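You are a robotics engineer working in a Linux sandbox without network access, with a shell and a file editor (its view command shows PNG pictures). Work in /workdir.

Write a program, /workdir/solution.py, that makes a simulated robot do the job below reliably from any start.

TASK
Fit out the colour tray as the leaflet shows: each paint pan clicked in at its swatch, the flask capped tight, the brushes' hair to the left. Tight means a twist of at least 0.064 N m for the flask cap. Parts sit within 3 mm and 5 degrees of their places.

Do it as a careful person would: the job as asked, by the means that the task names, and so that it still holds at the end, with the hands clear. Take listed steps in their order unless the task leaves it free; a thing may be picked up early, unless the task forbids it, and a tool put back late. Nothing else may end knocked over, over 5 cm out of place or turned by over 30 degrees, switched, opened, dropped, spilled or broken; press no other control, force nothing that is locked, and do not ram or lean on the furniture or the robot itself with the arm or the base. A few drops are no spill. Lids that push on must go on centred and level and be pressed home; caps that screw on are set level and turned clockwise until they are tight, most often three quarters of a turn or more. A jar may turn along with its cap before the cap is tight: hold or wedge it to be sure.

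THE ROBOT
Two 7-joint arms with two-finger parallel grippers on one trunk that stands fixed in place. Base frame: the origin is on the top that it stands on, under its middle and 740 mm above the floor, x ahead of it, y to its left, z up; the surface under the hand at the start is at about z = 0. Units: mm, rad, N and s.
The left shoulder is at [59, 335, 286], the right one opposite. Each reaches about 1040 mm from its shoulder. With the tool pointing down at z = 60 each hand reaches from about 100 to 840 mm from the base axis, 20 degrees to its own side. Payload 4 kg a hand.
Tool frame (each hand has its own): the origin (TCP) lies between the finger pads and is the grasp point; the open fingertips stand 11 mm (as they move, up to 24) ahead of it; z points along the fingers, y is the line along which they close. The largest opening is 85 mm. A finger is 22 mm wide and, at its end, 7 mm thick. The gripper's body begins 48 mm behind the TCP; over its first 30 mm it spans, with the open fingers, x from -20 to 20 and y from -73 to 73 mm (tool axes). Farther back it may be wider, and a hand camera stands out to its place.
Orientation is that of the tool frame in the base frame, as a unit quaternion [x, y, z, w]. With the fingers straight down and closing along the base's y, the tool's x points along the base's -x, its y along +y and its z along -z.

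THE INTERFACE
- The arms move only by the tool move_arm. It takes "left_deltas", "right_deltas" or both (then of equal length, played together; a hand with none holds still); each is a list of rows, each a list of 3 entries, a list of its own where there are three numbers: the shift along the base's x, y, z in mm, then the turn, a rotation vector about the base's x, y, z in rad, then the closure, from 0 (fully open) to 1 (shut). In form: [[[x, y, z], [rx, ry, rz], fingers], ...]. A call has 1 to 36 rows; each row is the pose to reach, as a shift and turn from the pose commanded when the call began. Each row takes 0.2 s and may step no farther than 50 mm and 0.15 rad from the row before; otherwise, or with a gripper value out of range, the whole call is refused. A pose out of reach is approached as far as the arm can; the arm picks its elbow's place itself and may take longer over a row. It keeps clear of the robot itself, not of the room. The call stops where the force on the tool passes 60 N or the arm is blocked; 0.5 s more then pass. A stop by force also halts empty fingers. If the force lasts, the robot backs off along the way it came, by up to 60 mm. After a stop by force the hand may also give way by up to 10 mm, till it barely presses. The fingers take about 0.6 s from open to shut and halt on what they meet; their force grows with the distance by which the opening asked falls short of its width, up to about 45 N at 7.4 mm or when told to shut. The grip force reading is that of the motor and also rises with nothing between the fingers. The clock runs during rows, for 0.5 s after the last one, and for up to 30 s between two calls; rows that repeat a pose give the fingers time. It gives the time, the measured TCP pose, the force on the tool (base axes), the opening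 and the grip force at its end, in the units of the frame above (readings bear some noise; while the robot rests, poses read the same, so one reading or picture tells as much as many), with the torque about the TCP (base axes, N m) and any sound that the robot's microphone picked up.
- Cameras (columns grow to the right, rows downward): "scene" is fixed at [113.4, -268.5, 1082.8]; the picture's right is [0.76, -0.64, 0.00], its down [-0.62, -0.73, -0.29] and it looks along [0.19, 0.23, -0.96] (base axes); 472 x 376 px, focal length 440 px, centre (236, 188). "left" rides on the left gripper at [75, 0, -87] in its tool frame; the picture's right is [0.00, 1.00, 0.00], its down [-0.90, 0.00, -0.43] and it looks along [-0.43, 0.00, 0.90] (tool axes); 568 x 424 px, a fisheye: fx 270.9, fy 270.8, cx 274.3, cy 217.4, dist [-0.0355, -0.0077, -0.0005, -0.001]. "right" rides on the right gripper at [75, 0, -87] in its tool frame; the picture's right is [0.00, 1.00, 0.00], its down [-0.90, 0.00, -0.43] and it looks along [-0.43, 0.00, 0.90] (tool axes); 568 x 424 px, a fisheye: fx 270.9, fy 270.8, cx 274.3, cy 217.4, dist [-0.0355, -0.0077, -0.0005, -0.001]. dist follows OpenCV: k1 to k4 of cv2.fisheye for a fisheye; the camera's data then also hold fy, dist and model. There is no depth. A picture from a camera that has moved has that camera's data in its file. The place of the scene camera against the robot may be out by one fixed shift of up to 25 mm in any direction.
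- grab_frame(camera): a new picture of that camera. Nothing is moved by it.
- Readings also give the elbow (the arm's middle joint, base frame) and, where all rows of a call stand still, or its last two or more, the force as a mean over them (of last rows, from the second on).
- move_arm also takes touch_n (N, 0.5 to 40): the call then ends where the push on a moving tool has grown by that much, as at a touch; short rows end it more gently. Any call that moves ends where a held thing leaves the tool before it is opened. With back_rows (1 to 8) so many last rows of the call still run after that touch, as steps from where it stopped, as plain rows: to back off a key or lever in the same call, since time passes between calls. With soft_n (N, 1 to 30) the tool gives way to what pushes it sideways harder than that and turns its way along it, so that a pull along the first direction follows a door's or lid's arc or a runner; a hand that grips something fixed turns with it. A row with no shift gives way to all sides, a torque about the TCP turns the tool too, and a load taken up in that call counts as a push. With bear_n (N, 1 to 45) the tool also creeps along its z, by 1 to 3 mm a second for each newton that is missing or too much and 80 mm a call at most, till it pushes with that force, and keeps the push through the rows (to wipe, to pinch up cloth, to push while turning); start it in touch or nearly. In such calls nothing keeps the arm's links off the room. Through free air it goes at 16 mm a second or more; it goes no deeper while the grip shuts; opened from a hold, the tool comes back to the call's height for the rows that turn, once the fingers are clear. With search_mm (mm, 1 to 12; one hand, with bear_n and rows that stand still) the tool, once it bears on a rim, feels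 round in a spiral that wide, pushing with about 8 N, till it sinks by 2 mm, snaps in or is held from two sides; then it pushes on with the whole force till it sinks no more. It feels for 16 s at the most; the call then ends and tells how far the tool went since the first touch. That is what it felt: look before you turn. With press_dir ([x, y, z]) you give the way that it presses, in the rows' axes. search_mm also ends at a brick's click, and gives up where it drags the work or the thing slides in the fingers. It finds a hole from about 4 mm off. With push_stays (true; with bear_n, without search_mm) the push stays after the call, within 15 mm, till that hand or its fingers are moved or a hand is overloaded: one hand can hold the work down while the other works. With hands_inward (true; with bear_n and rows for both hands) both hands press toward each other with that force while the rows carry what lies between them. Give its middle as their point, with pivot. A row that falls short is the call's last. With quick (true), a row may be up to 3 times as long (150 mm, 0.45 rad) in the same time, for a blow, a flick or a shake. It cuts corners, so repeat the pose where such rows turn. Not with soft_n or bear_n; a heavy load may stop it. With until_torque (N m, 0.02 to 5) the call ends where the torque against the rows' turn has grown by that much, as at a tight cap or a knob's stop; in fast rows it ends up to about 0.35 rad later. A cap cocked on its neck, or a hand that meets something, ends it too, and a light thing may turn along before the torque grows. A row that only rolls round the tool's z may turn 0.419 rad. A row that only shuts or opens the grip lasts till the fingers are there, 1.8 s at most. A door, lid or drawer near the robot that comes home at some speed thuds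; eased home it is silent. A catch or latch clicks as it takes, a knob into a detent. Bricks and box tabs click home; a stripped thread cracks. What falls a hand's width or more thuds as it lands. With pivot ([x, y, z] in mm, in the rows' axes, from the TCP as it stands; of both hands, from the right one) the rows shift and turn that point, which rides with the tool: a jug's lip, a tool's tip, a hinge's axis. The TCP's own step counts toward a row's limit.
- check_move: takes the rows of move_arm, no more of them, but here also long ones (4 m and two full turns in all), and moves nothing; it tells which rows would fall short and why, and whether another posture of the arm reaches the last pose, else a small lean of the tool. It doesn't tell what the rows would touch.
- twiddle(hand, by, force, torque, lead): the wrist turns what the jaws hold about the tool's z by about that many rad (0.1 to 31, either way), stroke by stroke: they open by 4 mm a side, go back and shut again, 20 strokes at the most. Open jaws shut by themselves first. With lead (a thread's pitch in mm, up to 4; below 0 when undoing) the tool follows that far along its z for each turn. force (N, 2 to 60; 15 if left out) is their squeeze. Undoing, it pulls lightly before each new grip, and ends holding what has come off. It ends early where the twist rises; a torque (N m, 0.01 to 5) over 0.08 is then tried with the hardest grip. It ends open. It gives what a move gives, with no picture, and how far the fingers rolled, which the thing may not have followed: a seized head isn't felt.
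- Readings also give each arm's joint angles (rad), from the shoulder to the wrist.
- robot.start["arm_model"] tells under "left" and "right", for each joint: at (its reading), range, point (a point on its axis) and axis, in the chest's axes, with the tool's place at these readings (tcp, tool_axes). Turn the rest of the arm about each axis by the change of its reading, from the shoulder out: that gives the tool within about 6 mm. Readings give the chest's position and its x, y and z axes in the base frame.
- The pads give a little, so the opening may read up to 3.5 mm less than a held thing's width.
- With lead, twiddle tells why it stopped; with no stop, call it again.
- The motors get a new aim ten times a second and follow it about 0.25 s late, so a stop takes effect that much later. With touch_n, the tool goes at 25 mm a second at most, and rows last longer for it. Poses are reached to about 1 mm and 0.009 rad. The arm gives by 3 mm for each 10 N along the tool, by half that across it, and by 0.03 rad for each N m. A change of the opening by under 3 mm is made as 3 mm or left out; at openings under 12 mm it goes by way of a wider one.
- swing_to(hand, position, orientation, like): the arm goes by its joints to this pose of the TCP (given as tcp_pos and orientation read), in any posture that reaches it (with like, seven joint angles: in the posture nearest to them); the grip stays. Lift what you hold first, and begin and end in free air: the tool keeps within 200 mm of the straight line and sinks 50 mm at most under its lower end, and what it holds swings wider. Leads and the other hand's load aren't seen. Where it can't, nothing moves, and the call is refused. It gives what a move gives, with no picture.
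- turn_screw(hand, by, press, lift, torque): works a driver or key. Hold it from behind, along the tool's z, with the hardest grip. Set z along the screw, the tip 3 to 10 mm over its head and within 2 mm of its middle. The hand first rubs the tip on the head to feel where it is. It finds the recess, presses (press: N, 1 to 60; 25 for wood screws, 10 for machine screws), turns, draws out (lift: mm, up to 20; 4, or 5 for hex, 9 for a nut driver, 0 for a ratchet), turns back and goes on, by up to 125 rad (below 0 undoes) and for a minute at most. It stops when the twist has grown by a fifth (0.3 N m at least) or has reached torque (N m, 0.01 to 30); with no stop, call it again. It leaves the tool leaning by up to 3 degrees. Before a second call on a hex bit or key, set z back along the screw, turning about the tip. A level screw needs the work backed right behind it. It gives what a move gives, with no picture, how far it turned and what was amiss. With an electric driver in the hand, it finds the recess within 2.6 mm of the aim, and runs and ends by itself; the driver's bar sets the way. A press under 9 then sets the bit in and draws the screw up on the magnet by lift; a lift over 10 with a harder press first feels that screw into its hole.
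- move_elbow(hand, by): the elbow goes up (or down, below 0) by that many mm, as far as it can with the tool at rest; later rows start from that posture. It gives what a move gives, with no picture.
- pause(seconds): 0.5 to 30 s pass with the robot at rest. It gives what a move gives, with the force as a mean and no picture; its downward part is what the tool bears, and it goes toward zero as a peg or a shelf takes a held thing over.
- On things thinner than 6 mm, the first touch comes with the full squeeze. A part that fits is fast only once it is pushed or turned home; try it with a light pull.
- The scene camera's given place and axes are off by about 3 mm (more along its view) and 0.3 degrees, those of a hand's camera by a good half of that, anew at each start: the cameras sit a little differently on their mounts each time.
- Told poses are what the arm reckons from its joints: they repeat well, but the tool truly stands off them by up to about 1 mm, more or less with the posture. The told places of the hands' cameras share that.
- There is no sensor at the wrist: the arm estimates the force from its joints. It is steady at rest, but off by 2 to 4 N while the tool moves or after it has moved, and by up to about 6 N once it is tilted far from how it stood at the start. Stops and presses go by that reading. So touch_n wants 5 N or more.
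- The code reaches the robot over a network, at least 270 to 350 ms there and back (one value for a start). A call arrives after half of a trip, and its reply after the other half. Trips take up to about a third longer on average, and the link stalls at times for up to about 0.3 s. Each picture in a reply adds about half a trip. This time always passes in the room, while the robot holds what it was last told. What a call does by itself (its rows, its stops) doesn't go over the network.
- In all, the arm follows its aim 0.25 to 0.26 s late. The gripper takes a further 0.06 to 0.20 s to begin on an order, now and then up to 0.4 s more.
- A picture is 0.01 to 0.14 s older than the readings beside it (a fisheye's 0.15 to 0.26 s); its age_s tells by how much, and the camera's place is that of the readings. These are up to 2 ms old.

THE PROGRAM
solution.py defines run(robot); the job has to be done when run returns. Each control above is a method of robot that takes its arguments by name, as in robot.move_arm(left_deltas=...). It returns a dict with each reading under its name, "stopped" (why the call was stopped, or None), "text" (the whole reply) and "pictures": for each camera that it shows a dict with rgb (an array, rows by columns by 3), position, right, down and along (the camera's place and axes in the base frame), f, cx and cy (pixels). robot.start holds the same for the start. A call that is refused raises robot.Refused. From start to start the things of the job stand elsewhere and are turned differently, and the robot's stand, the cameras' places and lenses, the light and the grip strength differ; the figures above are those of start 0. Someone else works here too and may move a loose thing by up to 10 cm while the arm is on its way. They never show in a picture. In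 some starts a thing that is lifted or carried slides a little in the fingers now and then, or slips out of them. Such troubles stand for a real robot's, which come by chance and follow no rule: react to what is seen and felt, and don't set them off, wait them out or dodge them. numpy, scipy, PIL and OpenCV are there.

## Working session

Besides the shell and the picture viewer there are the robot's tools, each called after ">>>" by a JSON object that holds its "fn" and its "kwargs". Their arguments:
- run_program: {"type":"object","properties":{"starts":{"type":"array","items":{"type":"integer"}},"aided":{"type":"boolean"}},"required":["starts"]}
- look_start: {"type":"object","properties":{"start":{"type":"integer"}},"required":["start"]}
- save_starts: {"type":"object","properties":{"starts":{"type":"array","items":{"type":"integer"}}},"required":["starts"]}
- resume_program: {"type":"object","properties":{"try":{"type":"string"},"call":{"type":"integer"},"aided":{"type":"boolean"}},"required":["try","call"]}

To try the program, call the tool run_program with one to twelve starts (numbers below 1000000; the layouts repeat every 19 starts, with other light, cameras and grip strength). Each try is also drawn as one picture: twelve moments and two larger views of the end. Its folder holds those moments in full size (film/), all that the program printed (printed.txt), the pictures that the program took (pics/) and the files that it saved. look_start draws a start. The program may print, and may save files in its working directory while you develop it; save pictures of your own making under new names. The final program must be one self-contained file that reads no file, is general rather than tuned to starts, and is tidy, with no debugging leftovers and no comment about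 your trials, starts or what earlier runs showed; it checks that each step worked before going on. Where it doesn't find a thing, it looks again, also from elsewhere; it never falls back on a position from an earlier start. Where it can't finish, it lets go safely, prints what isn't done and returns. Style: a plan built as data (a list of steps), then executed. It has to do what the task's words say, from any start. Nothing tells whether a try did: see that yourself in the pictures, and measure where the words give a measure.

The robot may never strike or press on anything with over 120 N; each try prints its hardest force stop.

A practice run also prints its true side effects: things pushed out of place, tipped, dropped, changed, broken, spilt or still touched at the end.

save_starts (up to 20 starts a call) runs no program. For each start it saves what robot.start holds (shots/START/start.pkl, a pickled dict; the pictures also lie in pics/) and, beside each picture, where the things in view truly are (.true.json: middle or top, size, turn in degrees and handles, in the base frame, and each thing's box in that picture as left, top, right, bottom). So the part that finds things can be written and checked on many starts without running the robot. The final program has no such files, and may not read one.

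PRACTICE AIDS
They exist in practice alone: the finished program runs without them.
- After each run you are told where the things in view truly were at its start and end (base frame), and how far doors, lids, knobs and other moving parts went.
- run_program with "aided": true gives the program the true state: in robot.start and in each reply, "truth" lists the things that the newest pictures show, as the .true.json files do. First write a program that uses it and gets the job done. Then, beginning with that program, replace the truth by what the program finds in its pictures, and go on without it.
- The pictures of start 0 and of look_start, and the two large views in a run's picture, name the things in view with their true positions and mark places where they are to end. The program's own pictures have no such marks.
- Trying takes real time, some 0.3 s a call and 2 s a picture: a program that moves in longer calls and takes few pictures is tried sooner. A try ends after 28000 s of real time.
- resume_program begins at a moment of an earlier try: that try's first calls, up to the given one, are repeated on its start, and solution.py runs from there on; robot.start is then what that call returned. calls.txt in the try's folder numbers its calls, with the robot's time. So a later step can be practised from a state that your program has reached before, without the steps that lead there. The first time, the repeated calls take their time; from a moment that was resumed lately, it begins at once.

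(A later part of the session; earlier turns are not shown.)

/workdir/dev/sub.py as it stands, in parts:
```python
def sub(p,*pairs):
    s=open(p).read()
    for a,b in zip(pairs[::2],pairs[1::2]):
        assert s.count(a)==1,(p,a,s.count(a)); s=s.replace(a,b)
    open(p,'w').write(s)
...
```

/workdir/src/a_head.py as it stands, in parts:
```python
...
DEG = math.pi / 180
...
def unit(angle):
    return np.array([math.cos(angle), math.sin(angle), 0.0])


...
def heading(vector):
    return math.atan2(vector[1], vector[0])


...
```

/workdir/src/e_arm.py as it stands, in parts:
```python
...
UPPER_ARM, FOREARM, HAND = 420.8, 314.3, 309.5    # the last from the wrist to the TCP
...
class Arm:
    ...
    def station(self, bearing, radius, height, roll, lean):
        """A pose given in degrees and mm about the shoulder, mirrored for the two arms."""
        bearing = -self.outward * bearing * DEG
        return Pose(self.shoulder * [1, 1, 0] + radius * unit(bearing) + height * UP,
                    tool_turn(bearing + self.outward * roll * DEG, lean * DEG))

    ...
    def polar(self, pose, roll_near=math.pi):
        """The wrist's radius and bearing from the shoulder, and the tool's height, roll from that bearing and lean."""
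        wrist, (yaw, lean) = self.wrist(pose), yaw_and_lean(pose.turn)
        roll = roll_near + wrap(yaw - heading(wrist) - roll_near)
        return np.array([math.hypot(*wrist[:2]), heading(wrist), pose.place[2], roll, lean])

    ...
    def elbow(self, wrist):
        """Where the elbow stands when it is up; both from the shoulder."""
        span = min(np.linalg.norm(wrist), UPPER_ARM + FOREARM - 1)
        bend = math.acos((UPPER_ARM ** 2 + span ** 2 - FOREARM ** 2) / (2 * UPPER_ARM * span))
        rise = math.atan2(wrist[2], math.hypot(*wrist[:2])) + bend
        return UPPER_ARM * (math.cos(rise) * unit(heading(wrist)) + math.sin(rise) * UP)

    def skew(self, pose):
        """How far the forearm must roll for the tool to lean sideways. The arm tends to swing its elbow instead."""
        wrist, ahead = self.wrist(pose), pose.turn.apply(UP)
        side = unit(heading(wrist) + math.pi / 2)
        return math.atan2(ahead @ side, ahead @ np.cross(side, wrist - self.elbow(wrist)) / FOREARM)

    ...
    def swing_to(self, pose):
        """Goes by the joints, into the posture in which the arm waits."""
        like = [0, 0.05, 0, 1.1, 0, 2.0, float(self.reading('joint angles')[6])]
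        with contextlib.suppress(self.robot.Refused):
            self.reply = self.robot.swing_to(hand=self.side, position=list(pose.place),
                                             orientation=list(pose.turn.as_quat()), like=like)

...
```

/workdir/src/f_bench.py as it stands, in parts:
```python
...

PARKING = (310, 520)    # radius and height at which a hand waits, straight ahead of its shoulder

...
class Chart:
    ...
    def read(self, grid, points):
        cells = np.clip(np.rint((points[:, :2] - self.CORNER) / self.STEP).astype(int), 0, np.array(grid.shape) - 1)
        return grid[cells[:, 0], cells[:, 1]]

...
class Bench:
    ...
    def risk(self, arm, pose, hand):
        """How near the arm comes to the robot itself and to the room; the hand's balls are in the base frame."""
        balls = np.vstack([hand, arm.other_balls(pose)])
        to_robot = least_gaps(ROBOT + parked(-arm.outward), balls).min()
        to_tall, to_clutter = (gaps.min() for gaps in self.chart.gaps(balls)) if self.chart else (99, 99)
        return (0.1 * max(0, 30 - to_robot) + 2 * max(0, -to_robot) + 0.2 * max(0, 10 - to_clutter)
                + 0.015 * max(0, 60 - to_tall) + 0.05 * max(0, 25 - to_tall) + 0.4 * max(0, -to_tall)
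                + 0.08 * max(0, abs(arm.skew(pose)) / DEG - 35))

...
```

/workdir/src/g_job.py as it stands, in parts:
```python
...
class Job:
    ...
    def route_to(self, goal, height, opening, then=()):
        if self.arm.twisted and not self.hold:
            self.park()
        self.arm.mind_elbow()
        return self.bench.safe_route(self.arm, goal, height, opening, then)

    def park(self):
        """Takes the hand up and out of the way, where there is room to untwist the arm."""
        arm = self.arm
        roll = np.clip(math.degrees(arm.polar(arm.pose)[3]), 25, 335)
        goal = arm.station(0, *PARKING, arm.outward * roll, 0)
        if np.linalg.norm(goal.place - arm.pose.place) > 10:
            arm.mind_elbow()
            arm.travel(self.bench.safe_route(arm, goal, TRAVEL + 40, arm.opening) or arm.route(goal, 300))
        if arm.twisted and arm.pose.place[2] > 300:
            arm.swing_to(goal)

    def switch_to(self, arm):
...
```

```bash
cd /workdir && cat src/d_find.py; cat dev/wrap.py; cat dev/build.sh; cat dev/h_slip.py; cat dev/h_roll.py
```

```text
# ---------------------------------------------------------------- finding things

def tray_pattern(step, filled):
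    """The tray's light and dark areas as a square picture, with the even part taken out."""
    ticks = np.arange(-200, 201, step)
    x, y = np.meshgrid(ticks, ticks)

    def box(middle, size):
        return (np.abs(x - middle[0]) < size[0] / 2) & (np.abs(y - middle[1]) < size[-1] / 2)

    pattern = 2.0 * box((0, 0), (306, 184)) - box((0, 0), TRAY)
    for well, kind in WELLS.items():
        pattern[box(well, kind.well)] = 0.3 if well in filled else -0.6
    for rail in RAILS:
        pattern[box((rail, -64), (9, 50))] = -0.6
    pattern = cv2.GaussianBlur(pattern.astype(np.float32), (0, 0), 0.8)
    return pattern - cv2.GaussianBlur(pattern, (0, 0), 20 / step)


def refit_tray(view, pose, filled):
    """The tray near a known pose, or None."""
    fit = fit_edges(view, tray_edges(filled), pose, np.array([6, 6, 2.0]), SLIDE_AND_RISE)
    return fit if fit.share > 0.5 and fit.seen > 0.2 else None


def find_tray(view, filled):
    """The tray anywhere in the picture, or None."""
    step = 4
    image, valid, points = view.from_above(view.place + 110 * view.axes[2], 440, PLATE, step)
    level = np.log(image.min(2) + 30)
    spread = [cv2.GaussianBlur(a.astype(np.float32), (0, 0), 20 / step) for a in (level * valid, valid)]
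    relief = (np.clip(level - spread[0] / (spread[1] + 1e-6), -0.3, 0.3) * valid).astype(np.float32)
    pattern, peaks = tray_pattern(step, filled), []
    for degrees in range(0, 360, 3):
        spin = cv2.getRotationMatrix2D(((len(pattern) - 1) / 2,) * 2, -degrees, 1)
        scores = cv2.filter2D(relief, -1, cv2.warpAffine(pattern, spin, pattern.shape), borderType=cv2.BORDER_CONSTANT)
        _, score, _, (column, row) = cv2.minMaxLoc(scores)
        peaks.append((score, *points[row, column, :2], degrees * DEG))
    fits = [refit_tray(view, Pose.flat(x, y, 0, yaw), filled) for _, x, y, yaw in sorted(peaks)[-4:]]
    return clearest(fits)


def calibrate(views, fits):
    """The camera's mount and the tray's pose that explain several pictures of the tray together."""
    def misses(guess):
        tray, found = Pose.flat(guess[6], guess[7], 0, guess[8] / 1000), []
        for view, fit in zip(views, fits):
            view.set_mount(guess[:6])
            points, pixels, normals = fit.matches
            found.append(((view.pixels(tray.at(points)) - pixels) * normals).sum(1))
        return np.concatenate(found)

    guess = np.array([0] * 6 + [*fits[0].pose.place[:2], 1000 * fits[0].pose.yaw], float)
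    for _ in range(2):
        now = misses(guess)
        slopes = np.stack([(misses(guess + 0.01 * e) - now) / 0.01 for e in np.eye(9)], 1)
        guess = guess + robust_step(slopes, -now, [1, 1, 1, 0.3, 0.3, 0.3, 0, 0, 0])
    return guess[:6], Pose.flat(guess[6], guess[7], 0, guess[8] / 1000)


@dataclass(eq=False)
class Sighting:
    kind: Kind
    pose: Pose
    tint: np.ndarray     # its colour, as tint_of gives it
    share: float         # of its edges that were found
    distance: float      # from the camera
    score: float = 0.9   # how well its outline stood out
    votes: list = field(default_factory=list)    # the share in each picture that should show it
    rough: bool = False  # whether it is known only well enough to be moved to a better place

    @property
    def support(self):
        return np.count_nonzero(self.votes)

    @property
    def quality(self):
        agreement = (self.support + 0.5) / (len(self.votes) + 1)
        return self.score * agreement + 0.3 * sum(self.votes) / max(self.support, 1)

    @property
    def doubtful(self):
        return (self.quality < 0.72 and self.support < 4) or (self.support < 2 and self.distance > 330)

    def overlaps(self, other):
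        return apart(self.pose.place, other.pose.place) < 0.4 * (min(self.kind.size) + min(other.kind.size))

    def repeats(self, other):
        return self.kind is other.kind and apart(self.pose.place, other.pose.place) < 7

    def boxed(self):
        """The same as an upright box round it, to be gripped low and in its middle."""
        kind = self.kind
        sag = self.pose.turn.apply(outline(0, kind.size)[:, :3])[:, 2].max()
        foot = raised(Pose.flat(*self.pose.at(kind.height / 2 * UP)[:2], self.pose.place[2] - sag, self.pose.yaw), 0)
        height, tips = self.pose.place[2] - foot.place[2] + np.array([kind.height + sag, min(kind.tips, 4)])
        size = tuple(length + 6 for length in kind.size)
        box = replace(kind, size=size, height=height, edges=outline(height, size), tips=tips, turned=None)
        return replace(self, kind=box, pose=foot, rough=True)

    def put_to_vote(self, view):
        again = sight(view, self.kind, self.pose, (4, 4, 6))
        if again and apart(again.pose.place, self.pose.place) < 5:
            self.votes.append(again.share)
        elif view.covers(self.pose.at(self.kind.edges[:, :3])):
            self.votes.append(0.0)


def hsv(colour):
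    return cv2.cvtColor(np.float32([[colour]]), cv2.COLOR_RGB2HSV)[0, 0]


def tint_of(hue, saturation, brightness):
    """A colour as a point, so that like colours lie close together. Bright light washes out the vivid ones."""
    return min(saturation, 0.55) * unit(hue * DEG) + 0.5 * math.log(min(brightness, 1.65) + 0.01) * UP


def appearance(view, kind, pose):
    """The colour of what lies at this pose, and whether it looks like a thing of this kind on the table."""
    face, around = view.colours(pose.at(kind.face)), view.colours(pose.at(kind.halo))
    if len(face) < 30 or len(around) < 10:
        return None, False
    aloft = kind is BRUSH or pose.place[2] > 0
    colour, table = np.median(face, 0), view.grey if aloft else np.median(around, 0)
    hue, saturation, brightness = hsv(colour / (table + 1))
    mottle = np.linalg.norm(face - colour, axis=1).mean() / (np.linalg.norm(colour) + 20)
    even = aloft or np.mean(np.linalg.norm(around - table, axis=1) < 0.25 * np.linalg.norm(table)) > 0.4
    likely = (even and hsv(table / view.grey)[1] < 0.2 and saturation <= kind.saturation and mottle <= kind.mottle
              and kind.brightness[0] < brightness < kind.brightness[1])
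    if likely and kind.warm is not None:
        warm = view.colours(pose.at(kind.warm))
        warm_hue, warm_saturation, _ = hsv(np.median(warm, 0) / (table + 1)) if len(warm) else (0, 0, 0)
        likely = 12 < warm_hue < 55 and warm_saturation > kind.warmth
    return tint_of(hue, saturation, 1.0 if kind is BRUSH else brightness), likely


def sight(view, kind, pose, reach=(3, 3, 6), score=0.9, proof=0.6):
    """A thing of this kind lying near this pose, or None. From near, that share of its edges is proof enough."""
    freedoms = SLIDE[:2] if kind.round else SLIDE
    fit = fit_edges(view, kind.edges, pose, np.array(reach[:len(freedoms)], float), freedoms)
    tint, likely = appearance(view, kind, fit.pose)
    distance = np.linalg.norm(view.place - fit.pose.place)
    unmistakable = distance < 210 and fit.share > proof and tint is not None
    if fit.share > 0.3 and fit.seen > 0.8 and (likely or unmistakable):
        return Sighting(kind, fit.pose, tint, fit.share, distance, score)
    return None


def sight_any_way(view, kind, place):
    """The same for a thing on the table whose turn is not known."""
    poses = [Pose.flat(*place[:2], 0, degrees * DEG) for degrees in range(0, 360 // kind.symmetry, 30)]
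    reach = (0.4 * kind.radius, 0.4 * kind.radius, 15)
    one = clearest(sight(view, kind, pose, reach) for pose in poses if appearance(view, kind, pose)[1])
    return one and replace(one, score=0.9 * one.share)


def edge_vectors(image, valid):
    """How clearly an edge runs through each pixel (up to 100), as a vector at twice the angle of its normal."""
    gx, gy = (cv2.Sobel(image, cv2.CV_32F, *order) / 8 for order in ((1, 0), (0, 1)))
    xx, yy, xy = (np.einsum('ijk,ijk->ij', a, b) for a, b in ((gx, gx), (gy, gy), (gx, gy)))
    return np.array([xx - yy, 2 * xy]) * (100 * valid / (xx + yy + 5.0 ** 2))


class EdgeGrid:
    """Edge vectors by level, row and column, sorted by their direction, for outlines to be laid on them."""
    WAYS = 18

    def __init__(self, vectors, margin):
        self.shape, self.margin = vectors.shape[1:], np.array(margin)
        self.edges = np.array([np.pad((vectors[0] * math.cos(a) + vectors[1] * math.sin(a)).astype(np.int16),
                                      np.column_stack([margin, margin]))
                               for a in np.linspace(0, 2 * math.pi, self.WAYS, endpoint=False)])

    def peaks(self, size, scale, least, tilt=0.0, allowed=True):
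        """Rows of score (up to 1), cell and turn where a circle or rectangle of this size lies on the edges."""
        radius, (depth, rows, columns) = np.linalg.norm(size) / 2, self.shape
        ring, symmetry = outline(0, size, spacing=radius / 4), 4 if size[0] == size[-1] else 2
        yaws = np.linspace(0, 2 * math.pi / symmetry, int(2 * radius / symmetry) if len(size) > 1 else 1, False)
        tilts = [np.arange(-n, n + 1) * tilt / max(n, 1) for n in (int(size[k] * tilt / 10) for k in (0, -1))]
        turns = Rot.from_euler('ZYX', list(itertools.product(yaws, *tilts)))
        points, normals = (np.einsum('tij,pj->tpi', turns.as_matrix(), ring[:, k:k + 3]) for k in (0, 3))
        cells = np.rint(points * scale).astype(int)[..., ::-1] + self.margin
        ways = np.rint(np.arctan2(normals[..., 1], normals[..., 0]) / math.pi * self.WAYS).astype(int) % self.WAYS
        handicaps = (15 * len(ring) * np.linalg.norm(turns.apply(UP)[:, :2], axis=1)).astype(np.int16)
        best = np.zeros(self.shape, np.int16)
        for handicap, *shape in zip(handicaps, ways, cells):
            parts = (self.edges[way, a:a + depth, b:b + rows, c:c + columns] for way, (a, b, c) in zip(*shape))
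            best = np.maximum(best, sum(parts) - handicap)
        best *= allowed
        top = best.max(0)
        for row, column in np.argwhere((top > 100 * least * len(ring)) & (top >= cv2.dilate(top, np.ones((13, 13))))):
            cell = best[:, row, column].argmax(), row, column
            sums = self.edges[(ways, *np.moveaxis(cells + cell, 2, 0))].sum(1) - handicaps
            yield sums.max() / (100 * len(ring)), cell, turns[sums.argmax()]


def find_parts(view, kinds, skip):
    """All things of these kinds whose outlines show on the table, but for those at places to skip."""
    step, level, found = 1.7, 11, []
    image, valid, points = view.from_above(view.place + 90 * view.axes[2], 400, level, step)
    grid = EdgeGrid(edge_vectors(image, valid)[:, None], (0, 45, 45))
    for kind in kinds:
        zoom = (view.place[2] - level) / (view.place[2] - kind.edges[0, 2])
        for score, (_, row, column), turn in grid.peaks(kind.size, min(zoom, 1.3) / step, 0.55):
            pose = Pose((view.place + (points[row, column] - view.place) / zoom) * [1, 1, 0], turn)
            if not skip(pose.place) and appearance(view, kind, pose)[1]:
                found.append(sight(view, kind, pose, score=score))
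    return list(filter(None, found))


def find_fallen(views, middle, kinds, heights):
    """Things of these kinds near a place, level or tilted, that stand out over the known heights in all the views."""
    step, rise, vectors = 1.7, 3.0, []
    levels = np.arange(rise, 76, rise)[:, None, None]
    for z in levels.ravel():
        images, valid, (points, *_) = zip(*(view.from_above(middle, 130, z, step) for view in views))
        vectors.append(sum(map(edge_vectors, images, valid)) / np.maximum(4, sum(valid)))
    known = heights(points.reshape(-1, 3)).reshape(points.shape[:2])
    grid = EdgeGrid(np.stack(vectors, 1) * (levels > known + 3), (11, 34, 34))
    for kind in kinds:
        size, top = ((100, 8), (25, 0, 5)) if kind is BRUSH else (kind.size, kind.height * UP)
        peaks = grid.peaks(size, 1 / np.array([step, step, rise]), 0.4, 24 * DEG, levels > known + kind.height - 8)
        for (score, (level, row, column), turn), way in itertools.product(peaks, (0, math.pi)):
            face = Pose(np.array([*points[row, column, :2], levels[level, 0, 0]]), turn * about_z(way))
            pose = raised(Pose(face.at(-np.array(top)), face.turn), max(known[row, column] - 3, 0.1))
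            tints = [tint for tint, likely in (appearance(view, kind, pose) for view in views) if likely]
            if len(tints) > 1:
                yield Sighting(kind, pose, np.median(tints, 0), score, 0, score - 0.03 * (len(views) - len(tints)))


def find_brushes(view):
    """Red and blue handles of a brush's length that have hair at one end."""
    step = 1.5
    image, valid, points = view.from_above(view.place + 90 * view.axes[2], 400, 16, step)
    hue, saturation, _ = cv2.split(cv2.cvtColor(image / view.grey, cv2.COLOR_RGB2HSV))
    found = []
    for wanted, tolerance in ((0, 11), (218, 20)):
        mask = valid & (np.abs(wrap(hue - wanted, 360)) < tolerance) & (saturation > 0.4)
        mask = cv2.morphologyEx(mask.astype(np.uint8), cv2.MORPH_CLOSE, np.ones((3, 3)))
        for contour in cv2.findContours(mask, cv2.RETR_EXTERNAL, cv2.CHAIN_APPROX_NONE)[0]:
            thickness, length = step * np.sort(cv2.minAreaRect(contour)[1])
            if 80 < length < 120 and thickness < 16:
                rim = points[contour[:, 0, 1], contour[:, 0, 0]]
                axis = np.linalg.svd(rim - rim.mean(0), full_matrices=False)[2][0]
                poses = [Pose.flat(*(rim.mean(0) - 24 * way)[:2], RACK, heading(way)) for way in (axis, -axis)]
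                found.append(clearest(sight(view, BRUSH, pose, (3, 3, 1)) for pose in poses))
    return list(filter(None, found))




# ======== development logging
import builtins, time as _time, pickle as _pickle
_LOG = open('log.txt', 'w'); np.set_printoptions(precision=1, suppress=True, linewidth=250)
def log(*a): builtins.print(*a, file=_LOG, flush=True)
def print(*a): builtins.print(*a); log('!!', *a)
_S = {'step': None, 'n': 0, 'rec': [], 'cap': 1500}
class _Robot:
    def __init__(s, r): s.r = r; s.start = r.start; s.Refused = r.Refused
    def __getattr__(s, name):
        def call(**kw):
            r = getattr(s.r, name)(**kw); _S['n'] += 1
            if r.get('time_s', 0) > _S['cap']: raise SystemError('time cap')
            side = next((k.split('_')[0] for k in kw if k.endswith('_deltas')), kw.get('hand', kw.get('camera')))
            if name == 'grab_frame':
                st = _S['step']; key = st.name.split()[0] if st and st.colour else st.kind.name if st else 'tray'
                tr = [(t['name'][:8], t['centre'], t['yaw'], t['tilt']) for t in r.get('truth', []) if key in t['name'] or 'tray' in t['name']]
                log(f"#{_S['n']} pic {side}", tr or ''); _S['pic'] = r['pictures'][side]; _S['truth'] = r.get('truth'); return r
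            if name == 'check_move':
                if 'fall short' in r['text']: log(f"#{_S['n']} check", r['text'][:200])
                return r
            rows = kw.get(side + '_deltas', [])
            extra = [l[:160] for l in r['text'].split('\n') if not l.startswith(('left_', 'right_', 'chest', 'time_s', 'stopped')) and 'joints allow' not in l]
            yl = np.degrees(yaw_and_lean(Rot.from_quat(r[side + '_orientation'])))
            log(f"#{_S['n']} {r['time_s']:.1f} {side[0]} {'' if name == 'move_arm' else name}{len(rows)}", {k: v for k, v in kw.items() if not k.endswith('_deltas')} or '', np.array(r[side + '_tcp_pos']), yl, 'w', r[side + '_gripper_width'], 'F', np.array(r[side + '_force']), 'Mz', r[side + '_moment'][2], (r['stopped'] or '')[:150].replace('the force on the tool changed by as much as was asked', 'touch').split('; the commanded')[0], extra or '', 'q', np.degrees(r[side + '_joint angles']).astype(int))
            return r
        return call
def _wrap(cls, name, before=None, after=None):
    f = getattr(cls, name)
    def g(self, *a, **k):
        m = before(self, *a) if before else None
        r = f(self, *a, **k)
        if after: after(self, r, m, *a)
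        return r
    setattr(cls, name, g)
def _p(p): return '%s %.1f' % (p.place, p.yaw / DEG)
def _start(self, step): _S['step'] = step; log('==', step.name, 'cpu %.0f' % _time.process_time())
_wrap(Job, 'carry_out', _start)
_wrap(Job, 'choose', after=lambda s, r, m, step, thing, *a: log('   take', _p(thing.pose), thing.kind.size, 'q%.2f%s' % (thing.quality, 'R' * thing.rough), thing.support, s.arm.side, 'w', r[0].width, 'lean %.0f' % (r[0].lean / DEG), 'direct' if r[1] else 'staged'))
_wrap(Bench, 'take_in', after=lambda s, r, m, v: log('   things', '; '.join('%s %d,%d q%d/%d%s' % (k.name[:7], *t.pose.place[:2], 100 * t.quality, t.support, '?' if t.doubtful else '') for k, t in s.things().items()), 'MISSING', [k.name for k in s.plan if not k.done and k not in s.things()]))
def _seat(f):
    def g(arm, goal):
        r = f(arm, goal); log('   seat', r, 'above %.1f' % (_S['above'])); return r
    return g
lay_in, click_in, screw_on = map(_seat, (lay_in, click_in, screw_on))
_twist = twist_held
def twist_held(arm):
    r = _twist(arm); log('   twist %.3f' % r); return r
_wrap(Job, 'survey', after=lambda s, r, m: log('   mounts', [a.mount for a in s.arms], _p(s.bench.tray)))
def _ch(s, view, step):
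    _S['rec'].append(dict(n=_S['n'], pic=_S['pic'], truth=_S['truth'], step=step.name, kind=step.kind.name, mount=s.arm.mount, width=s.arm.width, hw=s.hold.width, tool=(s.arm.pose.place, s.arm.pose.turn.as_quat()), held=(s.held.place, s.held.turn.as_quat()), tray=(s.bench.tray.place, s.bench.tray.yaw)))
    return s.held
_wrap(Job, 'check_held', _ch, lambda s, r, m, view, step: log('   held', m.place, '->', s.held.place, 'part at', _p(s.arm.pose * s.held), 'tray', _p(s.bench.tray)))
_wrap(Bench, 'likeliest_fallen', after=lambda s, r, m, step, views, place: log('   fallen', len(views), 'views at', place, r and (_p(r.pose), r.kind.size, r.kind.height, '%.2f' % r.score, 'tilt %.0f' % math.degrees(math.acos(min(1, r.pose.turn.apply(UP)[2]))))))
def _rec(self, step): log('!! %s: %s' % (step.name, step.fault)); builtins.print(step.name + ':', step.fault)
_wrap(Job, 'recover', _rec)
def _route(s, r, m, goal, height, vias=()):
    if len(vias): log('   vias', [np.round(v * [1, 1 / DEG, 1, 1 / DEG, 1 / DEG]) for v in vias])
_wrap(Arm, 'route', after=_route)
_refit = refit_tray
def refit_tray(view, pose, filled):
    f = _refit(view, pose, filled); _S['fit'] = f; return f
_wrap(Bench, 'follow_tray', after=lambda s, r, m, v: log('   tray', r, _S['fit'] and 'share %.2f seen %.2f dz %.1f' % (_S['fit'].share, _S['fit'].seen, _S['fit'].pose.place[2])))
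_sight = sight
def sight(view, kind, pose, reach=(3, 3, 6), score=0.9, proof=0.6):
    r = _sight(view, kind, pose, reach, score, proof)
    if reach[0] == 7: log('   sight', r and (_p(r.pose), 'share %.2f' % r.share, np.round(r.tint * 100)))
    return r
_run = run
def run(robot):
    try: _run(_Robot(robot))
    except SystemError: print('time cap')
    finally: _pickle.dump(_S['rec'], open('held.pkl', 'wb')); log('cpu %.0f' % _time.process_time())
_above = above
def above(arm, goal):
    _S['above'] = _above(arm, goal); return _S['above']
#!/bin/sh
# dev/build.sh [extra files]: solution.py with logging;  dev/build.sh final: without
cd /workdir
if [ "$1" = final ]; then cat src/*.py > solution.py; else cat src/*.py dev/wrap.py "$@" > solution.py; fi
python -c "import ast;ast.parse(open('solution.py').read())"

_follow = Arm.follow
def _slip_follow(arm, route, opening=None):
    step = _S['step']
    if step and step.name in _SLIPS and arm.opening < arm.width - 2:
        back = _SLIPS.pop(step.name); goal = route[-1].place
        k = next((k for k, p in enumerate(route) if apart(p.place, goal) < back and k > 2), len(route) - 2)
        k = min(k, len(route) - 2); poses = route[:k + 2][:36]; w = arm.width + 12
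        poses = [p for leg in itertools.pairwise([arm.pose, *poses]) for p in line(*leg)][:36]; rows = arm.rows(poses)
        for row in rows[arm.side + '_deltas'][-2:]: row[2] = 1 - w / 85
        arm.reply = arm.robot.move_arm(**rows); arm.opening = w
        log('   dropped'); raise Mishap('test drop')
    return _follow(arm, route, opening)
Arm.follow = _slip_follow
_SLIPS = {}
_real_run = _run
def _run(robot):
    import os
    n = int(os.getcwd().split('start')[-1])
    _SLIPS.update(_CASES.get(n, {}))
    _real_run(robot)
_CASES = {1033: {'flask': 110, 'back cup': 90}, 1057: {'grey pan': 120, 'flask cap': 150, 'front cup': 200}}

def _run(robot):
    job = Job(robot); arm = job.arm = job.arms[0]
    job.park()
    def swing(pose, *like):
        try:
            arm.reply = robot.swing_to(hand='right', position=list(map(float, pose.place)), orientation=list(map(float, pose.turn.as_quat())), like=[*np.radians(like), float(arm.reading('joint angles')[6])])
            log('   like', like, arm.reply['text'].split('\n')[0][:200])
        except robot.Refused as e: log('refused', like, e)
    P = arm.station(0, 310, 520, -180, 0); arm.travel(arm.route(P, 100))
    swing(P, 70, 0, 70, 64, 0, 112); swing(P, 135, -2, 135, 64, 0, 112)
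    swing(P, 0, 3, 0, 64, 0, 112)
    swing(P, 65, 3, 65, 64, 0, 112); swing(P, 0, 3, 0, 64, 0, 112)
    swing(P, 70, 0, 70, 64, 0, 112); swing(P, 135, -2, 135, 64, 0, 112)
    Q = arm.station(0, 400, 480, -180, 0)
    swing(Q, 0, 14, 0, 58, 0, 108)
    arm.move([P]); arm.move([Q])
```

```bash
cd /workdir && cat dev/sub.py && python - <<'E'
exec(open('dev/sub.py').read())
sub('src/f_bench.py', "PARKING = (310, 520)    # radius and height at which a hand waits, straight ahead of its shoulder",
 "PARKING = (400, 480)    # radius and height at which a hand waits, straight ahead of its shoulder\nUPRIGHT = (310, 520)    # the same for the place where the upper arm stands upright")
sub('src/g_job.py', """        roll = np.clip(math.degrees(arm.polar(arm.pose)[3]), 25, 335)
        goal = arm.station(0, *PARKING, arm.outward * roll, 0)
""", """        roll = arm.outward * np.clip(math.degrees(arm.polar(arm.pose)[3]), 25, 335)
        goal = arm.station(0, *(UPRIGHT if arm.twisted else PARKING), roll, 0)
""", "            arm.swing_to(goal)\n", "            arm.swing_to(arm.station(0, *PARKING, roll, 0))\n",
"if self.arm.twisted and not self.hold:", "if self.arm.twisted:")
sub('src/e_arm.py', "like = [0, 0.05, 0, 1.1, 0, 2.0,", "like = [0, 0.24, 0, 1.01, 0, 1.88,",
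'''    def skew(self, pose):''', '''    def stoop(self, pose):
        """How far the upper arm leans toward the hand. Near the upright it may spin."""
        wrist = self.wrist(pose)
        return math.asin(self.elbow(wrist) @ unit(heading(wrist)) / UPPER_ARM)

    def skew(self, pose):''')
sub('src/f_bench.py', "+ 0.08 * max(0, abs(arm.skew(pose)) / DEG - 35))", "+ 0.08 * max(0, abs(arm.skew(pose)) / DEG - 35) + 0.1 * max(0, 8 - arm.stoop(pose) / DEG))")
E
ls runs | tail -8; grep -n "dropped" runs/026_start1057/log.txt; grep -n "fallen" runs/026_start1057/log.txt | tail -22 | cut -c1-200
```

```text
def sub(p,*pairs):
    s=open(p).read()
    for a,b in zip(pairs[::2],pairs[1::2]):
        assert s.count(a)==1,(p,a,s.count(a)); s=s.replace(a,b)
    open(p,'w').write(s)
def between(p,a,b,new):
    s=open(p).read(); i=s.index(a); j=s.index(b,i) if b else len(s); open(p,'w').write(s[:i]+new+s[j:])
020_start4
020_start9
021_start22
021_start29
025_start29
026_start1033
026_start1057
027_start1057
221:   dropped
1373:   dropped
240:   fallen 5 views at [161.9 102.2  57.4] ('[133.9  91.2   1. ] 95.3', (19, 30), 11, '0.76', 'tilt 0')
287:   fallen 5 views at [380. 200.   0.] ('[379.2 200.9   1. ] 116.5', (19, 30), 11, '0.81', 'tilt 0')
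1395:   fallen 5 views at [ 218.7 -114.   145.2] None
1409:   fallen 5 views at [ 218.7 -114.   145.2] None
1424:   fallen 5 views at [ 388.7 -114.   145.2] None
1441:   fallen 5 views at [303.7  33.2 145.2] None
1457:   fallen 5 views at [133.7  33.2 145.2] None
1474:   fallen 5 views at [  48.7 -114.   145.2] None
1485:   fallen 4 views at [ 133.7 -261.2  145.2] None
1500:   fallen 5 views at [ 303.7 -261.2  145.2] None
```

```bash
cd /workdir && cat dev/lib.py dev/pics.py dev/t43.py; awk '/== front cup/{f=1} f' runs/026_start1057/log.txt | grep -v "check\|vias" | head -70 | cut -c1-230
```

```text
import sys,time,os; sys.path.insert(0,'/workdir')
from tools import *
for f in sorted(glob.glob('/workdir/src/[a-z]_*.py')): exec(compile(open(f).read(),f,'exec'))
np.set_printoptions(precision=2,suppress=True,linewidth=200)
def survey(n):
    d=sorted(glob.glob(f'/workdir/runs/00[678]_start{n}'))[-1]
    ps=[p for p in sorted(glob.glob(d+'/pics/*.png'),key=lambda p:int(os.path.basename(p).split('_')[0])) if 'scene' not in p]
    vs=[View(loadpic(p),85,np.zeros(6)) for p in ps]
    for v,p in zip(vs,ps): v.path=p
    return vs
def truth(n): return json.load(open(f'/workdir/shots/{n}/pics/000_scene.true.json'))['things']
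def calibrated(n):
    vs=survey(n); pl,yaw=pickle.load(open('/workdir/v/trays.pkl','rb'))[n]; out={}
    for side in ('left','right'):
        mine=[v for v in vs if side in v.path]; fs=[(v,refit_tray(v,Pose.flat(pl[0],pl[1],0,yaw),())) for v in mine]; fs=[(v,f) for v,f in fs if f and f.share>.85]
        m,tray=calibrate(*zip(*fs)); out[side]=(m,tray,0)
        for v in mine: v.set_mount(m)
    return vs,out
KINDS=[PAN,ERASER,TILE,CUP,FLASK,CAP]
KN={k.name:k for k in KINDS+[BRUSH]}
def sightings(n):
    rows,pl,yaw=pickle.load(open(f'/workdir/v/s{n}.pkl','rb'))
    return [Sighting(KN[k],Pose.flat(*p,y),t,q,d) for k,p,y,t,q,d in rows],Pose.flat(*pl,yaw)

def views_of(n):
    vs=survey(n); m=pickle.load(open('/workdir/v/mounts.pkl','rb'))[n]
    for v in vs: v.set_mount(m['left' if 'left' in v.path else 'right'])
    pl,yaw=pickle.load(open('/workdir/v/trays.pkl','rb'))[n]
    return vs,Pose.flat(pl[0],pl[1],0,yaw)

import re
def run_pics(run):
    """every picture of a full run: dict(n, side, view, step, tag, thing pose, truth)"""
    d='/workdir/runs/'+run; L=open(d+'/log.txt').read().split('\n'); ps=[p for p in sorted(glob.glob(d+'/pics/*.png'),key=lambda p:int(os.path.basename(p).split('_')[0])) if not os.path.basename(p).startswith('000')]
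    m=[l for l in L if l.startswith('   mounts')][0]; ms=[np.array(eval(x)) for x in re.findall(r'array\((\[[^]]*\])\)',m)]
    out=[]; step=None; w={'r':85,'l':85}; take=None; tray=None
    for i,l in enumerate(L):
        if l.startswith('== '): step=l[3:].split(' cpu')[0]
        if l.startswith('   take'): t=re.findall(r'-?[\d.]+',l); take=Pose.flat(*map(float,t[:3]),float(t[3])*DEG)
        g=re.match(r'#\d+ [\d.]+ ([lr]) .* w ([\d.]+) F',l)
        if g: w[g[1]]=float(g[2])
        g=re.match(r'#(\d+) pic (\w+) ?(.*)',l)
        if g:
            side=g[2]; v=View(loadpic(ps[len(out)]),w[side[0]],ms[side=='left']); v.path=ps[len(out)]
            tag='pick' if L[i+1].startswith('   sight') else 'held' if L[i+2].startswith('   held') else 'look'
            out.append(dict(run=run,n=int(g[1]),side=side,view=v,step=step,tag=tag,take=take,truth=[dict(zip(('name','centre','yaw','tilt'),t)) for t in (eval(g[3]) if g[3] else []) if 'colour' not in t[0]],next=L[i+1:i+3]))
    return out
def kind_of(step): return next(s.kind for s in make_plan(list(PAINTS)) if s.name==step)
def crop(view,pose,kind,half=70,z=3,draw=True):
    c=view.pixels(pose.at([0,0,kind.height])); im=view.picture['rgb'][:,:,::-1]
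    M=np.array([[z,0,z*(half-c[0])],[0,z,z*(half-c[1])]],float); o=cv2.warpAffine(np.ascontiguousarray(im),M,(2*half*z,2*half*z),flags=cv2.INTER_CUBIC)
    if draw:
        for p in view.pixels(pose.at(kind.edges[:,:3])): cv2.circle(o,tuple(np.rint((p-c+half)*z).astype(int)),1,(255,0,255),-1)
    return o
# dev/pics.py RUN n n n ...: montage of the pictures taken at these logged call numbers
import sys,glob,re,os,cv2,numpy as np
d='/workdir/runs/'+sys.argv[1]; ps=[p for p in sorted(glob.glob(d+'/pics/*.png'),key=lambda p:int(os.path.basename(p).split('_')[0])) if not os.path.basename(p).startswith('000')]
ns=[int(m[1]) for m in re.finditer(r'^#(\d+) pic',open(d+'/log.txt').read(),re.M)]
ims=[]
for a in sys.argv[2:]:
    k=int(np.argmin(np.abs(np.array(ns)-int(a)))); im=cv2.imread(ps[k]); cv2.putText(im,str(ns[k]),(5,20),0,.7,(0,255,255),2); ims.append(im)
c=3 if len(ims)>4 or len(ims)==3 else min(2,len(ims))
while len(ims)%c: ims.append(ims[0]*0)
cv2.imwrite('/workdir/v/a.png',np.vstack([np.hstack(ims[k:k+c]) for k in range(0,len(ims),c)]))
exec(open('dev/lib.py').read())
def bench_of(run):
    P=[p for p in run_pics(run) if p['step'] is None]; vs=[p['view'] for p in P]
    m=[l for l in open(f'runs/{run}/log.txt') if l.startswith('   mounts')][0]; t=re.findall(r'-?[\d.]+',m.split(')]')[-1])
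    B=Bench(); B.tray=Pose.flat(float(t[0]),float(t[1]),0,float(t[3])*DEG); B.plan=make_plan(list(PAINTS)); B.take_in(vs); B.draw_chart(vs); return B,vs
def chart_pic(B,vs,name=''):
    C=B.chart
    x,y=np.meshgrid(np.arange(-400,900,5.),np.arange(-900,900,5.),indexing='ij'); P=np.dstack([x,y,0*x]); rgb=0; W=1e-9
    for v in vs: px=v.pixels(P); d=np.linalg.norm(P-v.place,axis=2); w=v.shows(px)*(300/d)**4; rgb=rgb+w[...,None]*v.sample(px)/v.grey; W=W+w
    a=np.clip(rgb/W[...,None]*130,0,255).astype(np.uint8)[...,::-1].copy()
    for m,c in ((C.to_clutter>0,(0,255,0)),(C.to_tall>0,(0,0,255))): cv2.drawContours(a,cv2.findContours(m.astype(np.uint8),cv2.RETR_LIST,cv2.CHAIN_APPROX_NONE)[0],-1,c,1)
    o=a[::-1,::-1][20:-30,20:-10].copy(); cv2.putText(o,name,(5,15),0,.5,(0,255,255),1); return o
if __name__=='__main__':
    B,vs=bench_of('021_start29'); cv2.imwrite('v/b.png',cv2.resize(chart_pic(B,vs),None,fx=3,fy=3))
    class F: start={'right_tcp_pos':[532.4,-455.4,28.4],'right_orientation':tool_turn(-47.1*DEG,0).as_quat(),'right_joint angles':[0]*6+[156*DEG],'right_gripper_width':47.9}
    A=Arm(F,'right'); A.opening=40; goal=Pose(np.array([340,100,48.5]),tool_turn(30*DEG,0))
    a,b=A.ends(goal,75); print(a,b)
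    for p in A.route(goal,75):
        h=hand_balls(p,48); print(p.place.astype(int),'%.1f'%B.risk(A,p,h),[int(g.min()) for g in B.chart.gaps(np.vstack([h,A.forearm_balls(p)]))])
== front cup cpu 304
#849 1185.9 r move_elbow0 {'hand': 'right', 'by': 150} [ 302.8 -212.8   83.6] [-66.8   0. ] w 46.9 F [ 0.5 -1.6  1.3] Mz -0.05  ['right hand out of reach, approached as far as the arm can: row 1'] q [169 -24 139 137  35  27  53]
#851 1189.6 r 13  [ 370.1 -329.4  520.2] [-92.6   0.1] w 46.9 F [ 0.9 -1.2  0.7] Mz -0.06   q [125  -2 125  65   2 112  88]
#852 1196.3 r swing_to0 {'hand': 'right', 'position': [np.float64(370.0), np.float64(-330.0), np.float64(520.0)], 'orientation': [np.float64(-0.7231076373754528), np.float64(-0.6907353652226667), np.float64(0.0), np.float64(0.0)],
   take [ 485.5 -338.9    0. ] 0.0 (37.5,) q0.99 2 right w 37.5 lean 0 staged
#854 1199.9 r 12  [ 484.7 -339.5   68.6] [-67.8  -0. ] w 50.7 F [ 1.5 -0.9  0.7] Mz 0.02   q [145 -43 134 110  43  45  76]
#855 pic right [('colour t', [240.0, -91.0, 17.0], -89.0, 0), ('brass di', [302.0, -212.0, 28.0], -1.0, 0), ('brass di', [484.0, -338.0, 14.0], 24.0, 0)]
   sight ('[ 484.4 -339.4    0. ] 0.0', 'share 0.46', array([44., 32., 25.]))
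#856 1202.5 r 2 {'touch_n': 12} [ 485.2 -339.2   34.4] [-67.3  -0. ] w 50.7 F [ 1.5 -1.2  0.5] Mz -0.12   q [148 -46 138 111  46  40  74]
#857 1204.4 r 1  [ 485.  -338.9   34.3] [-67.2   0.1] w 36.0 F [1.4 0.1 0.8] Mz -0.09   q [148 -46 138 111  46  40  73]
#858 1208.0 r move_elbow0 {'hand': 'right', 'by': 150} [ 485.  -339.    34.3] [-67.2   0.1] w 36.0 F [ 0.5 -2.   0.1] Mz 0.05  ['right hand out of reach, approached as far as the arm can: row 1'] q [159 -41 156 111  27  33  91]
#897 1252.8 r 19  [ 218.7 -113.9  165.2] [-10.7  -0.1] w 47.9 F [ 1.  -1.7  1.3] Mz 0.18  ['heard: thud'] q [171 -14 110 130  19  45  95]
   dropped
!! front cup: test drop
#898 1253.8 r 1  [ 218.9 -113.9  165.4] [-10.7  -0.1] w 47.9 F [ 1.2 -1.2  1.2] Mz 0.15   q [171 -14 110 130  19  45  95]
#900 1258.3 r 11  [ 370.5 -330.1  519.9] [-64.7   0.2] w 47.9 F [ 0.9 -1.1  0.6] Mz 0.04   q [107 -13  84  65  15 114  98]
#902 1261.4 r 10  [ 285.9 -126.   168.3] [-10.7   3.8] w 85.3 F [ 0.9 -1.3  1. ] Mz -0.12   q [161 -26 107 123  27  53  98]
#903 pic right [('colour t', [240.0, -91.0, 17.0], -89.0, 0), ('brass di', [302.0, -212.0, 28.0], -1.0, 0), ('brass di', [228.0, -129.0, 38.0], 33.0, 68)]
#904 1263.8 r move_elbow0 {'hand': 'right', 'by': 150} [ 286.3 -125.9  168.4] [-10.8   3.8] w 85.3 F [ 0.5 -0.2  0.4] Mz 0.09  ['right hand out of reach, approached as far as the arm can: row 1'] q [174 -17 129 123  13  48 116]
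#906 1266.9 r 10  [ 369.9 -330.3  519.8] [-49.5   0.1] w 85.3 F [ 0.8 -1.5  0. ] Mz -0.06   q [135  -2 136  65   1 112 132]
#907 1273.8 r swing_to0 {'hand': 'right', 'position': [np.float64(370.0), np.float64(-330.0), np.float64(520.0)], 'orientation': [np.float64(-0.42118952948187455), np.float64(-0.9069726458139943), np.float64(0.0), np.float64(0.0)]
#909 1277.3 r 11  [326.3 -66.  157.6] [-10.3  13.5] w 85.3 F [-1.1 -1.8  1.2] Mz -0.12   q [175 -37 121 106  23  61 106]
#910 pic right [('colour t', [240.0, -91.0, 17.0], -89.0, 0), ('brass di', [302.0, -212.0, 28.0], -1.0, 0), ('brass di', [228.0, -129.0, 38.0], 33.0, 68)]
#911 1279.0 r move_elbow0 {'hand': 'right', 'by': 150} [326.4 -66.2 157.6] [-10.4  13.5] w 85.3 F [-1.3 -1.8  1.3] Mz -0.12  ['right hand out of reach, approached as far as the arm can: row 1'] q [175 -37 121 106  23  61 106]
#913 1282.3 r 11  [ 369.8 -330.8  520. ] [-47.    0.2] w 85.3 F [ 2.1 -1.1  0. ] Mz 0.04   q [115  -3 113  65   3 113 132]
#914 1288.5 r swing_to0 {'hand': 'right', 'position': [np.float64(370.0), np.float64(-330.0), np.float64(520.0)], 'orientation': [np.float64(-0.3985231683307965), np.float64(-0.9171582656791486), np.float64(0.0), np.float64(0.0)],
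#916 1292.0 r 12  [222.4 -15.4 171.1] [34.5  0.8] w 85.3 F [ 1.4 -2.   0.1] Mz -0.07   q [ 44  18 -22 113   8  49 143]
#917 pic right [('colour t', [240.0, -91.0, 17.0], -89.0, 0), ('brass di', [302.0, -212.0, 28.0], -1.0, 0), ('brass di', [228.0, -129.0, 38.0], 33.0, 68)]
#919 1294.5 r 4  [ 238.7 -117.8  191.6] [ 34.9 -12.6] w 85.3 F [ 1.8 -0.5 -0.1] Mz 0.17   q [ 32  -2 -20 134   5  35 157]
#920 pic right [('colour t', [240.0, -91.0, 17.0], -89.0, 0), ('brass di', [302.0, -212.0, 28.0], -1.0, 0), ('brass di', [228.0, -129.0, 38.0], 33.0, 68)]
#922 1297.7 r 8  [ 318.9 -178.2  154.6] [-10.2  18.1] w 85.3 F [-0.2 -1.4  0.7] Mz 0.01   q [ 17  22  -4 113  -8  59 153]
#923 pic right [('colour t', [240.0, -91.0, 17.0], -89.0, 0), ('brass di', [302.0, -212.0, 28.0], -1.0, 0), ('brass di', [228.0, -129.0, 38.0], 33.0, 68)]
   tray True share 0.96 seen 0.98 dz 0.5
   things mixing  380,-400 q104/2; flask -24,-105 q69/2?; flask c 20,-230 q104/4; red bru 404,-79 q84/5; blue br 372,-78 q96/7 MISSING ['front cup']
   fallen 5 views at [ 218.7 -114.   145.2] None
#925 1306.0 r 3  [ 286.7 -125.9  167.9] [-10.3   4.2] w 85.3 F [ 0.5 -0.4 -0.5] Mz -0.11   q [ 35  12  -3 121  -3  48 133]
#926 pic right [('colour t', [240.0, -91.0, 17.0], -89.0, 0), ('brass di', [302.0, -212.0, 28.0], -1.0, 0), ('brass di', [228.0, -129.0, 38.0], 33.0, 68)]
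#928 1308.2 r 3  [325.9 -66.6 157.1] [-10.2  13.5] w 85.3 F [ 0.6 -1.2  2.1] Mz 0.01   q [ 32  26  -5 105  -8  58 137]
#929 pic right [('colour t', [240.0, -91.0, 17.0], -89.0, 0), ('brass di', [302.0, -212.0, 28.0], -1.0, 0), ('brass di', [228.0, -129.0, 38.0], 33.0, 68)]
#931 1311.3 r 7  [222.8 -15.6 171.4] [34.8  0.8] w 85.3 F [ 0.9 -1.5  0.4] Mz -0.14   q [ 47  18 -17 113   6  49 145]
#932 pic right [('colour t', [240.0, -91.0, 17.0], -89.0, 0), ('brass di', [302.0, -212.0, 28.0], -1.0, 0), ('brass di', [228.0, -129.0, 38.0], 33.0, 68)]
#934 1313.8 r 4  [ 238.8 -118.   192.5] [ 34.9 -12.7] w 85.3 F [1.6 0.1 0.2] Mz 0.02   q [ 38  -2 -15 134   6  35 156]
#935 pic right [('colour t', [240.0, -91.0, 17.0], -89.0, 0), ('brass di', [302.0, -212.0, 28.0], -1.0, 0), ('brass di', [228.0, -129.0, 38.0], 33.0, 68)]
#937 1316.7 r 6  [ 305.7 -171.4  159.5] [-4.1 13.9] w 85.3 F [ 1.1 -0.9  0.2] Mz -0.05   q [ 24  18  -1 116  -7  56 155]
#938 1317.9 r 2  [ 318.4 -178.3  154.1] [-9.8 18.1] w 85.3 F [ 0.7 -0.5  1.5] Mz -0.24   q [ 20  22   0 113 -10  59 156]
#939 pic right [('colour t', [240.0, -91.0, 17.0], -89.0, 0), ('brass di', [302.0, -212.0, 28.0], -1.0, 0), ('brass di', [228.0, -129.0, 38.0], 33.0, 68)]
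   tray True share 0.95 seen 0.98 dz 0.1
   things mixing  380,-400 q104/2; flask -24,-105 q69/2?; flask c 20,-230 q104/4; red bru 411,-80 q93/2; blue br 372,-78 q98/9 MISSING ['front cup']
   fallen 5 views at [ 218.7 -114.   145.2] None
#941 1325.9 r 5  [ 456.9 -125.6  168. ] [-9.9  3.8] w 85.3 F [ 0.7 -1.5  0.6] Mz -0.08   q [ 28  28   3  95  -4  59 147]
#942 pic right [('colour t', [240.0, -91.0, 17.0], -89.0, 0), ('brass di', [302.0, -212.0, 28.0], -1.0, 0), ('brass di', [228.0, -129.0, 38.0], 33.0, 68)]
#944 1329.9 r 12  [ 429.9 -145.1  187.7] [-99.9  -9.8] w 85.3 F [ 1.6 -1.2  0.6] Mz -0.09   q [53 27 30 98 -6 63 58]
#945 pic right [('colour t', [240.0, -91.0, 17.0], -89.0, 0), ('brass di', [302.0, -212.0, 28.0], -1.0, 0), ('brass di', [228.0, -129.0, 38.0], 33.0, 68)]
#947 1332.4 r 4  [ 317.3 -139.9  181.2] [-99.8  -6.1] w 85.3 F [ 1.5 -0.2  0.1] Mz -0.03   q [ 65  15  30 116  -4  54  47]
#948 pic right [('colour t', [240.0, -91.0, 17.0], -89.0, 0), ('brass di', [302.0, -212.0, 28.0], -1.0, 0), ('brass di', [228.0, -129.0, 38.0], 33.0, 68)]
#950 1334.4 r 1  [ 337.2 -170.2  172.1] [-99.8   2. ] w 85.3 F [ 0.5 -1.   0.6] Mz -0.06   q [ 49  12  25 122  -9  46  62]
#951 1335.5 r 1  [ 337.9 -196.8  162.9] [-99.6   9.8] w 85.3 F [ 1.  -0.7  1.7] Mz 0.0   q [ 33   9  19 128 -19  39  80]
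#952 1337.0 r 3  [ 324.  -214.4  154.2] [-99.9  18.2] w 85.3 F [0.6 0.  0.9] Mz 0.01   q [ 16   8  13 135 -34  37 104]
#953 pic right [('colour t', [240.0, -91.0, 17.0], -89.0, 0), ('brass di', [302.0, -212.0, 28.0], -1.0, 0), ('brass di', [228.0, -129.0, 38.0], 33.0, 68)]
#955 1339.4 r 4  [ 436.9 -220.5  157.3] [-100.    14.1] w 85.3 F [ 0.5 -0.7  0.7] Mz 0.1   q [ 16  20  15 115 -27  44  96]
#956 pic right [('colour t', [240.0, -91.0, 17.0], -89.0, 0), ('brass di', [302.0, -212.0, 28.0], -1.0, 0), ('brass di', [228.0, -129.0, 38.0], 33.0, 68)]
   tray True share 0.99 seen 0.46 dz 0.2
   things mixing  380,-400 q109/4; front c 664,-116 q53/1?; flask -24,-105 q73/3; flask c 20,-230 q107/8; red bru 411,-80 q105/7; blue br 372,-78 q102/14 MISSING []
   fallen 5 views at [ 388.7 -114.   145.2] None
#958 1349.4 r 5  [ 436.  -193.3  220.6] [-130.1   10. ] w 85.3 F [ 0.5 -1.9 -1. ] Mz -0.01   q [ 50  14  42 111 -20  51  52]
#959 pic right [('colour t', [240.0, -91.0, 17.0], -89.0, 0), ('brass di', [302.0, -212.0, 28.0], -1.0, 0), ('brass di', [228.0, -129.0, 38.0], 33.0, 68)]
   things mixing  380,-400 q109/4; flask -24,-105 q73/3; flask c 20,-230 q107/8; red bru 411,-80 q106/8; blue br 372,-78 q103/15 MISSING ['front cup']
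#961 1353.1 r 7  [309.2 -35.1 167.5] [-85.    3.8] w 85.3 F [ 1.  -1.4  0.2] Mz -0.01   q [ 67  19  26 112 -16  48  63]
#962 pic right [('colour t', [240.0, -91.0, 17.0], -89.0, 0), ('brass di', [302.0, -212.0, 28.0], -1.0, 0), ('brass di', [228.0, -129.0, 38.0], 33.0, 68)]
#964 1355.3 r 3  [368.3   4.  183.1] [-85.2  -6.9] w 85.3 F [ 0.  -1.3  0.9] Mz 0.04   q [ 69  31  29  91 -10  65  56]
```

```bash
cd /workdir && python dev/pics.py 026_start1057 903 910 917 920 923 953
```

```text
(no output)
```

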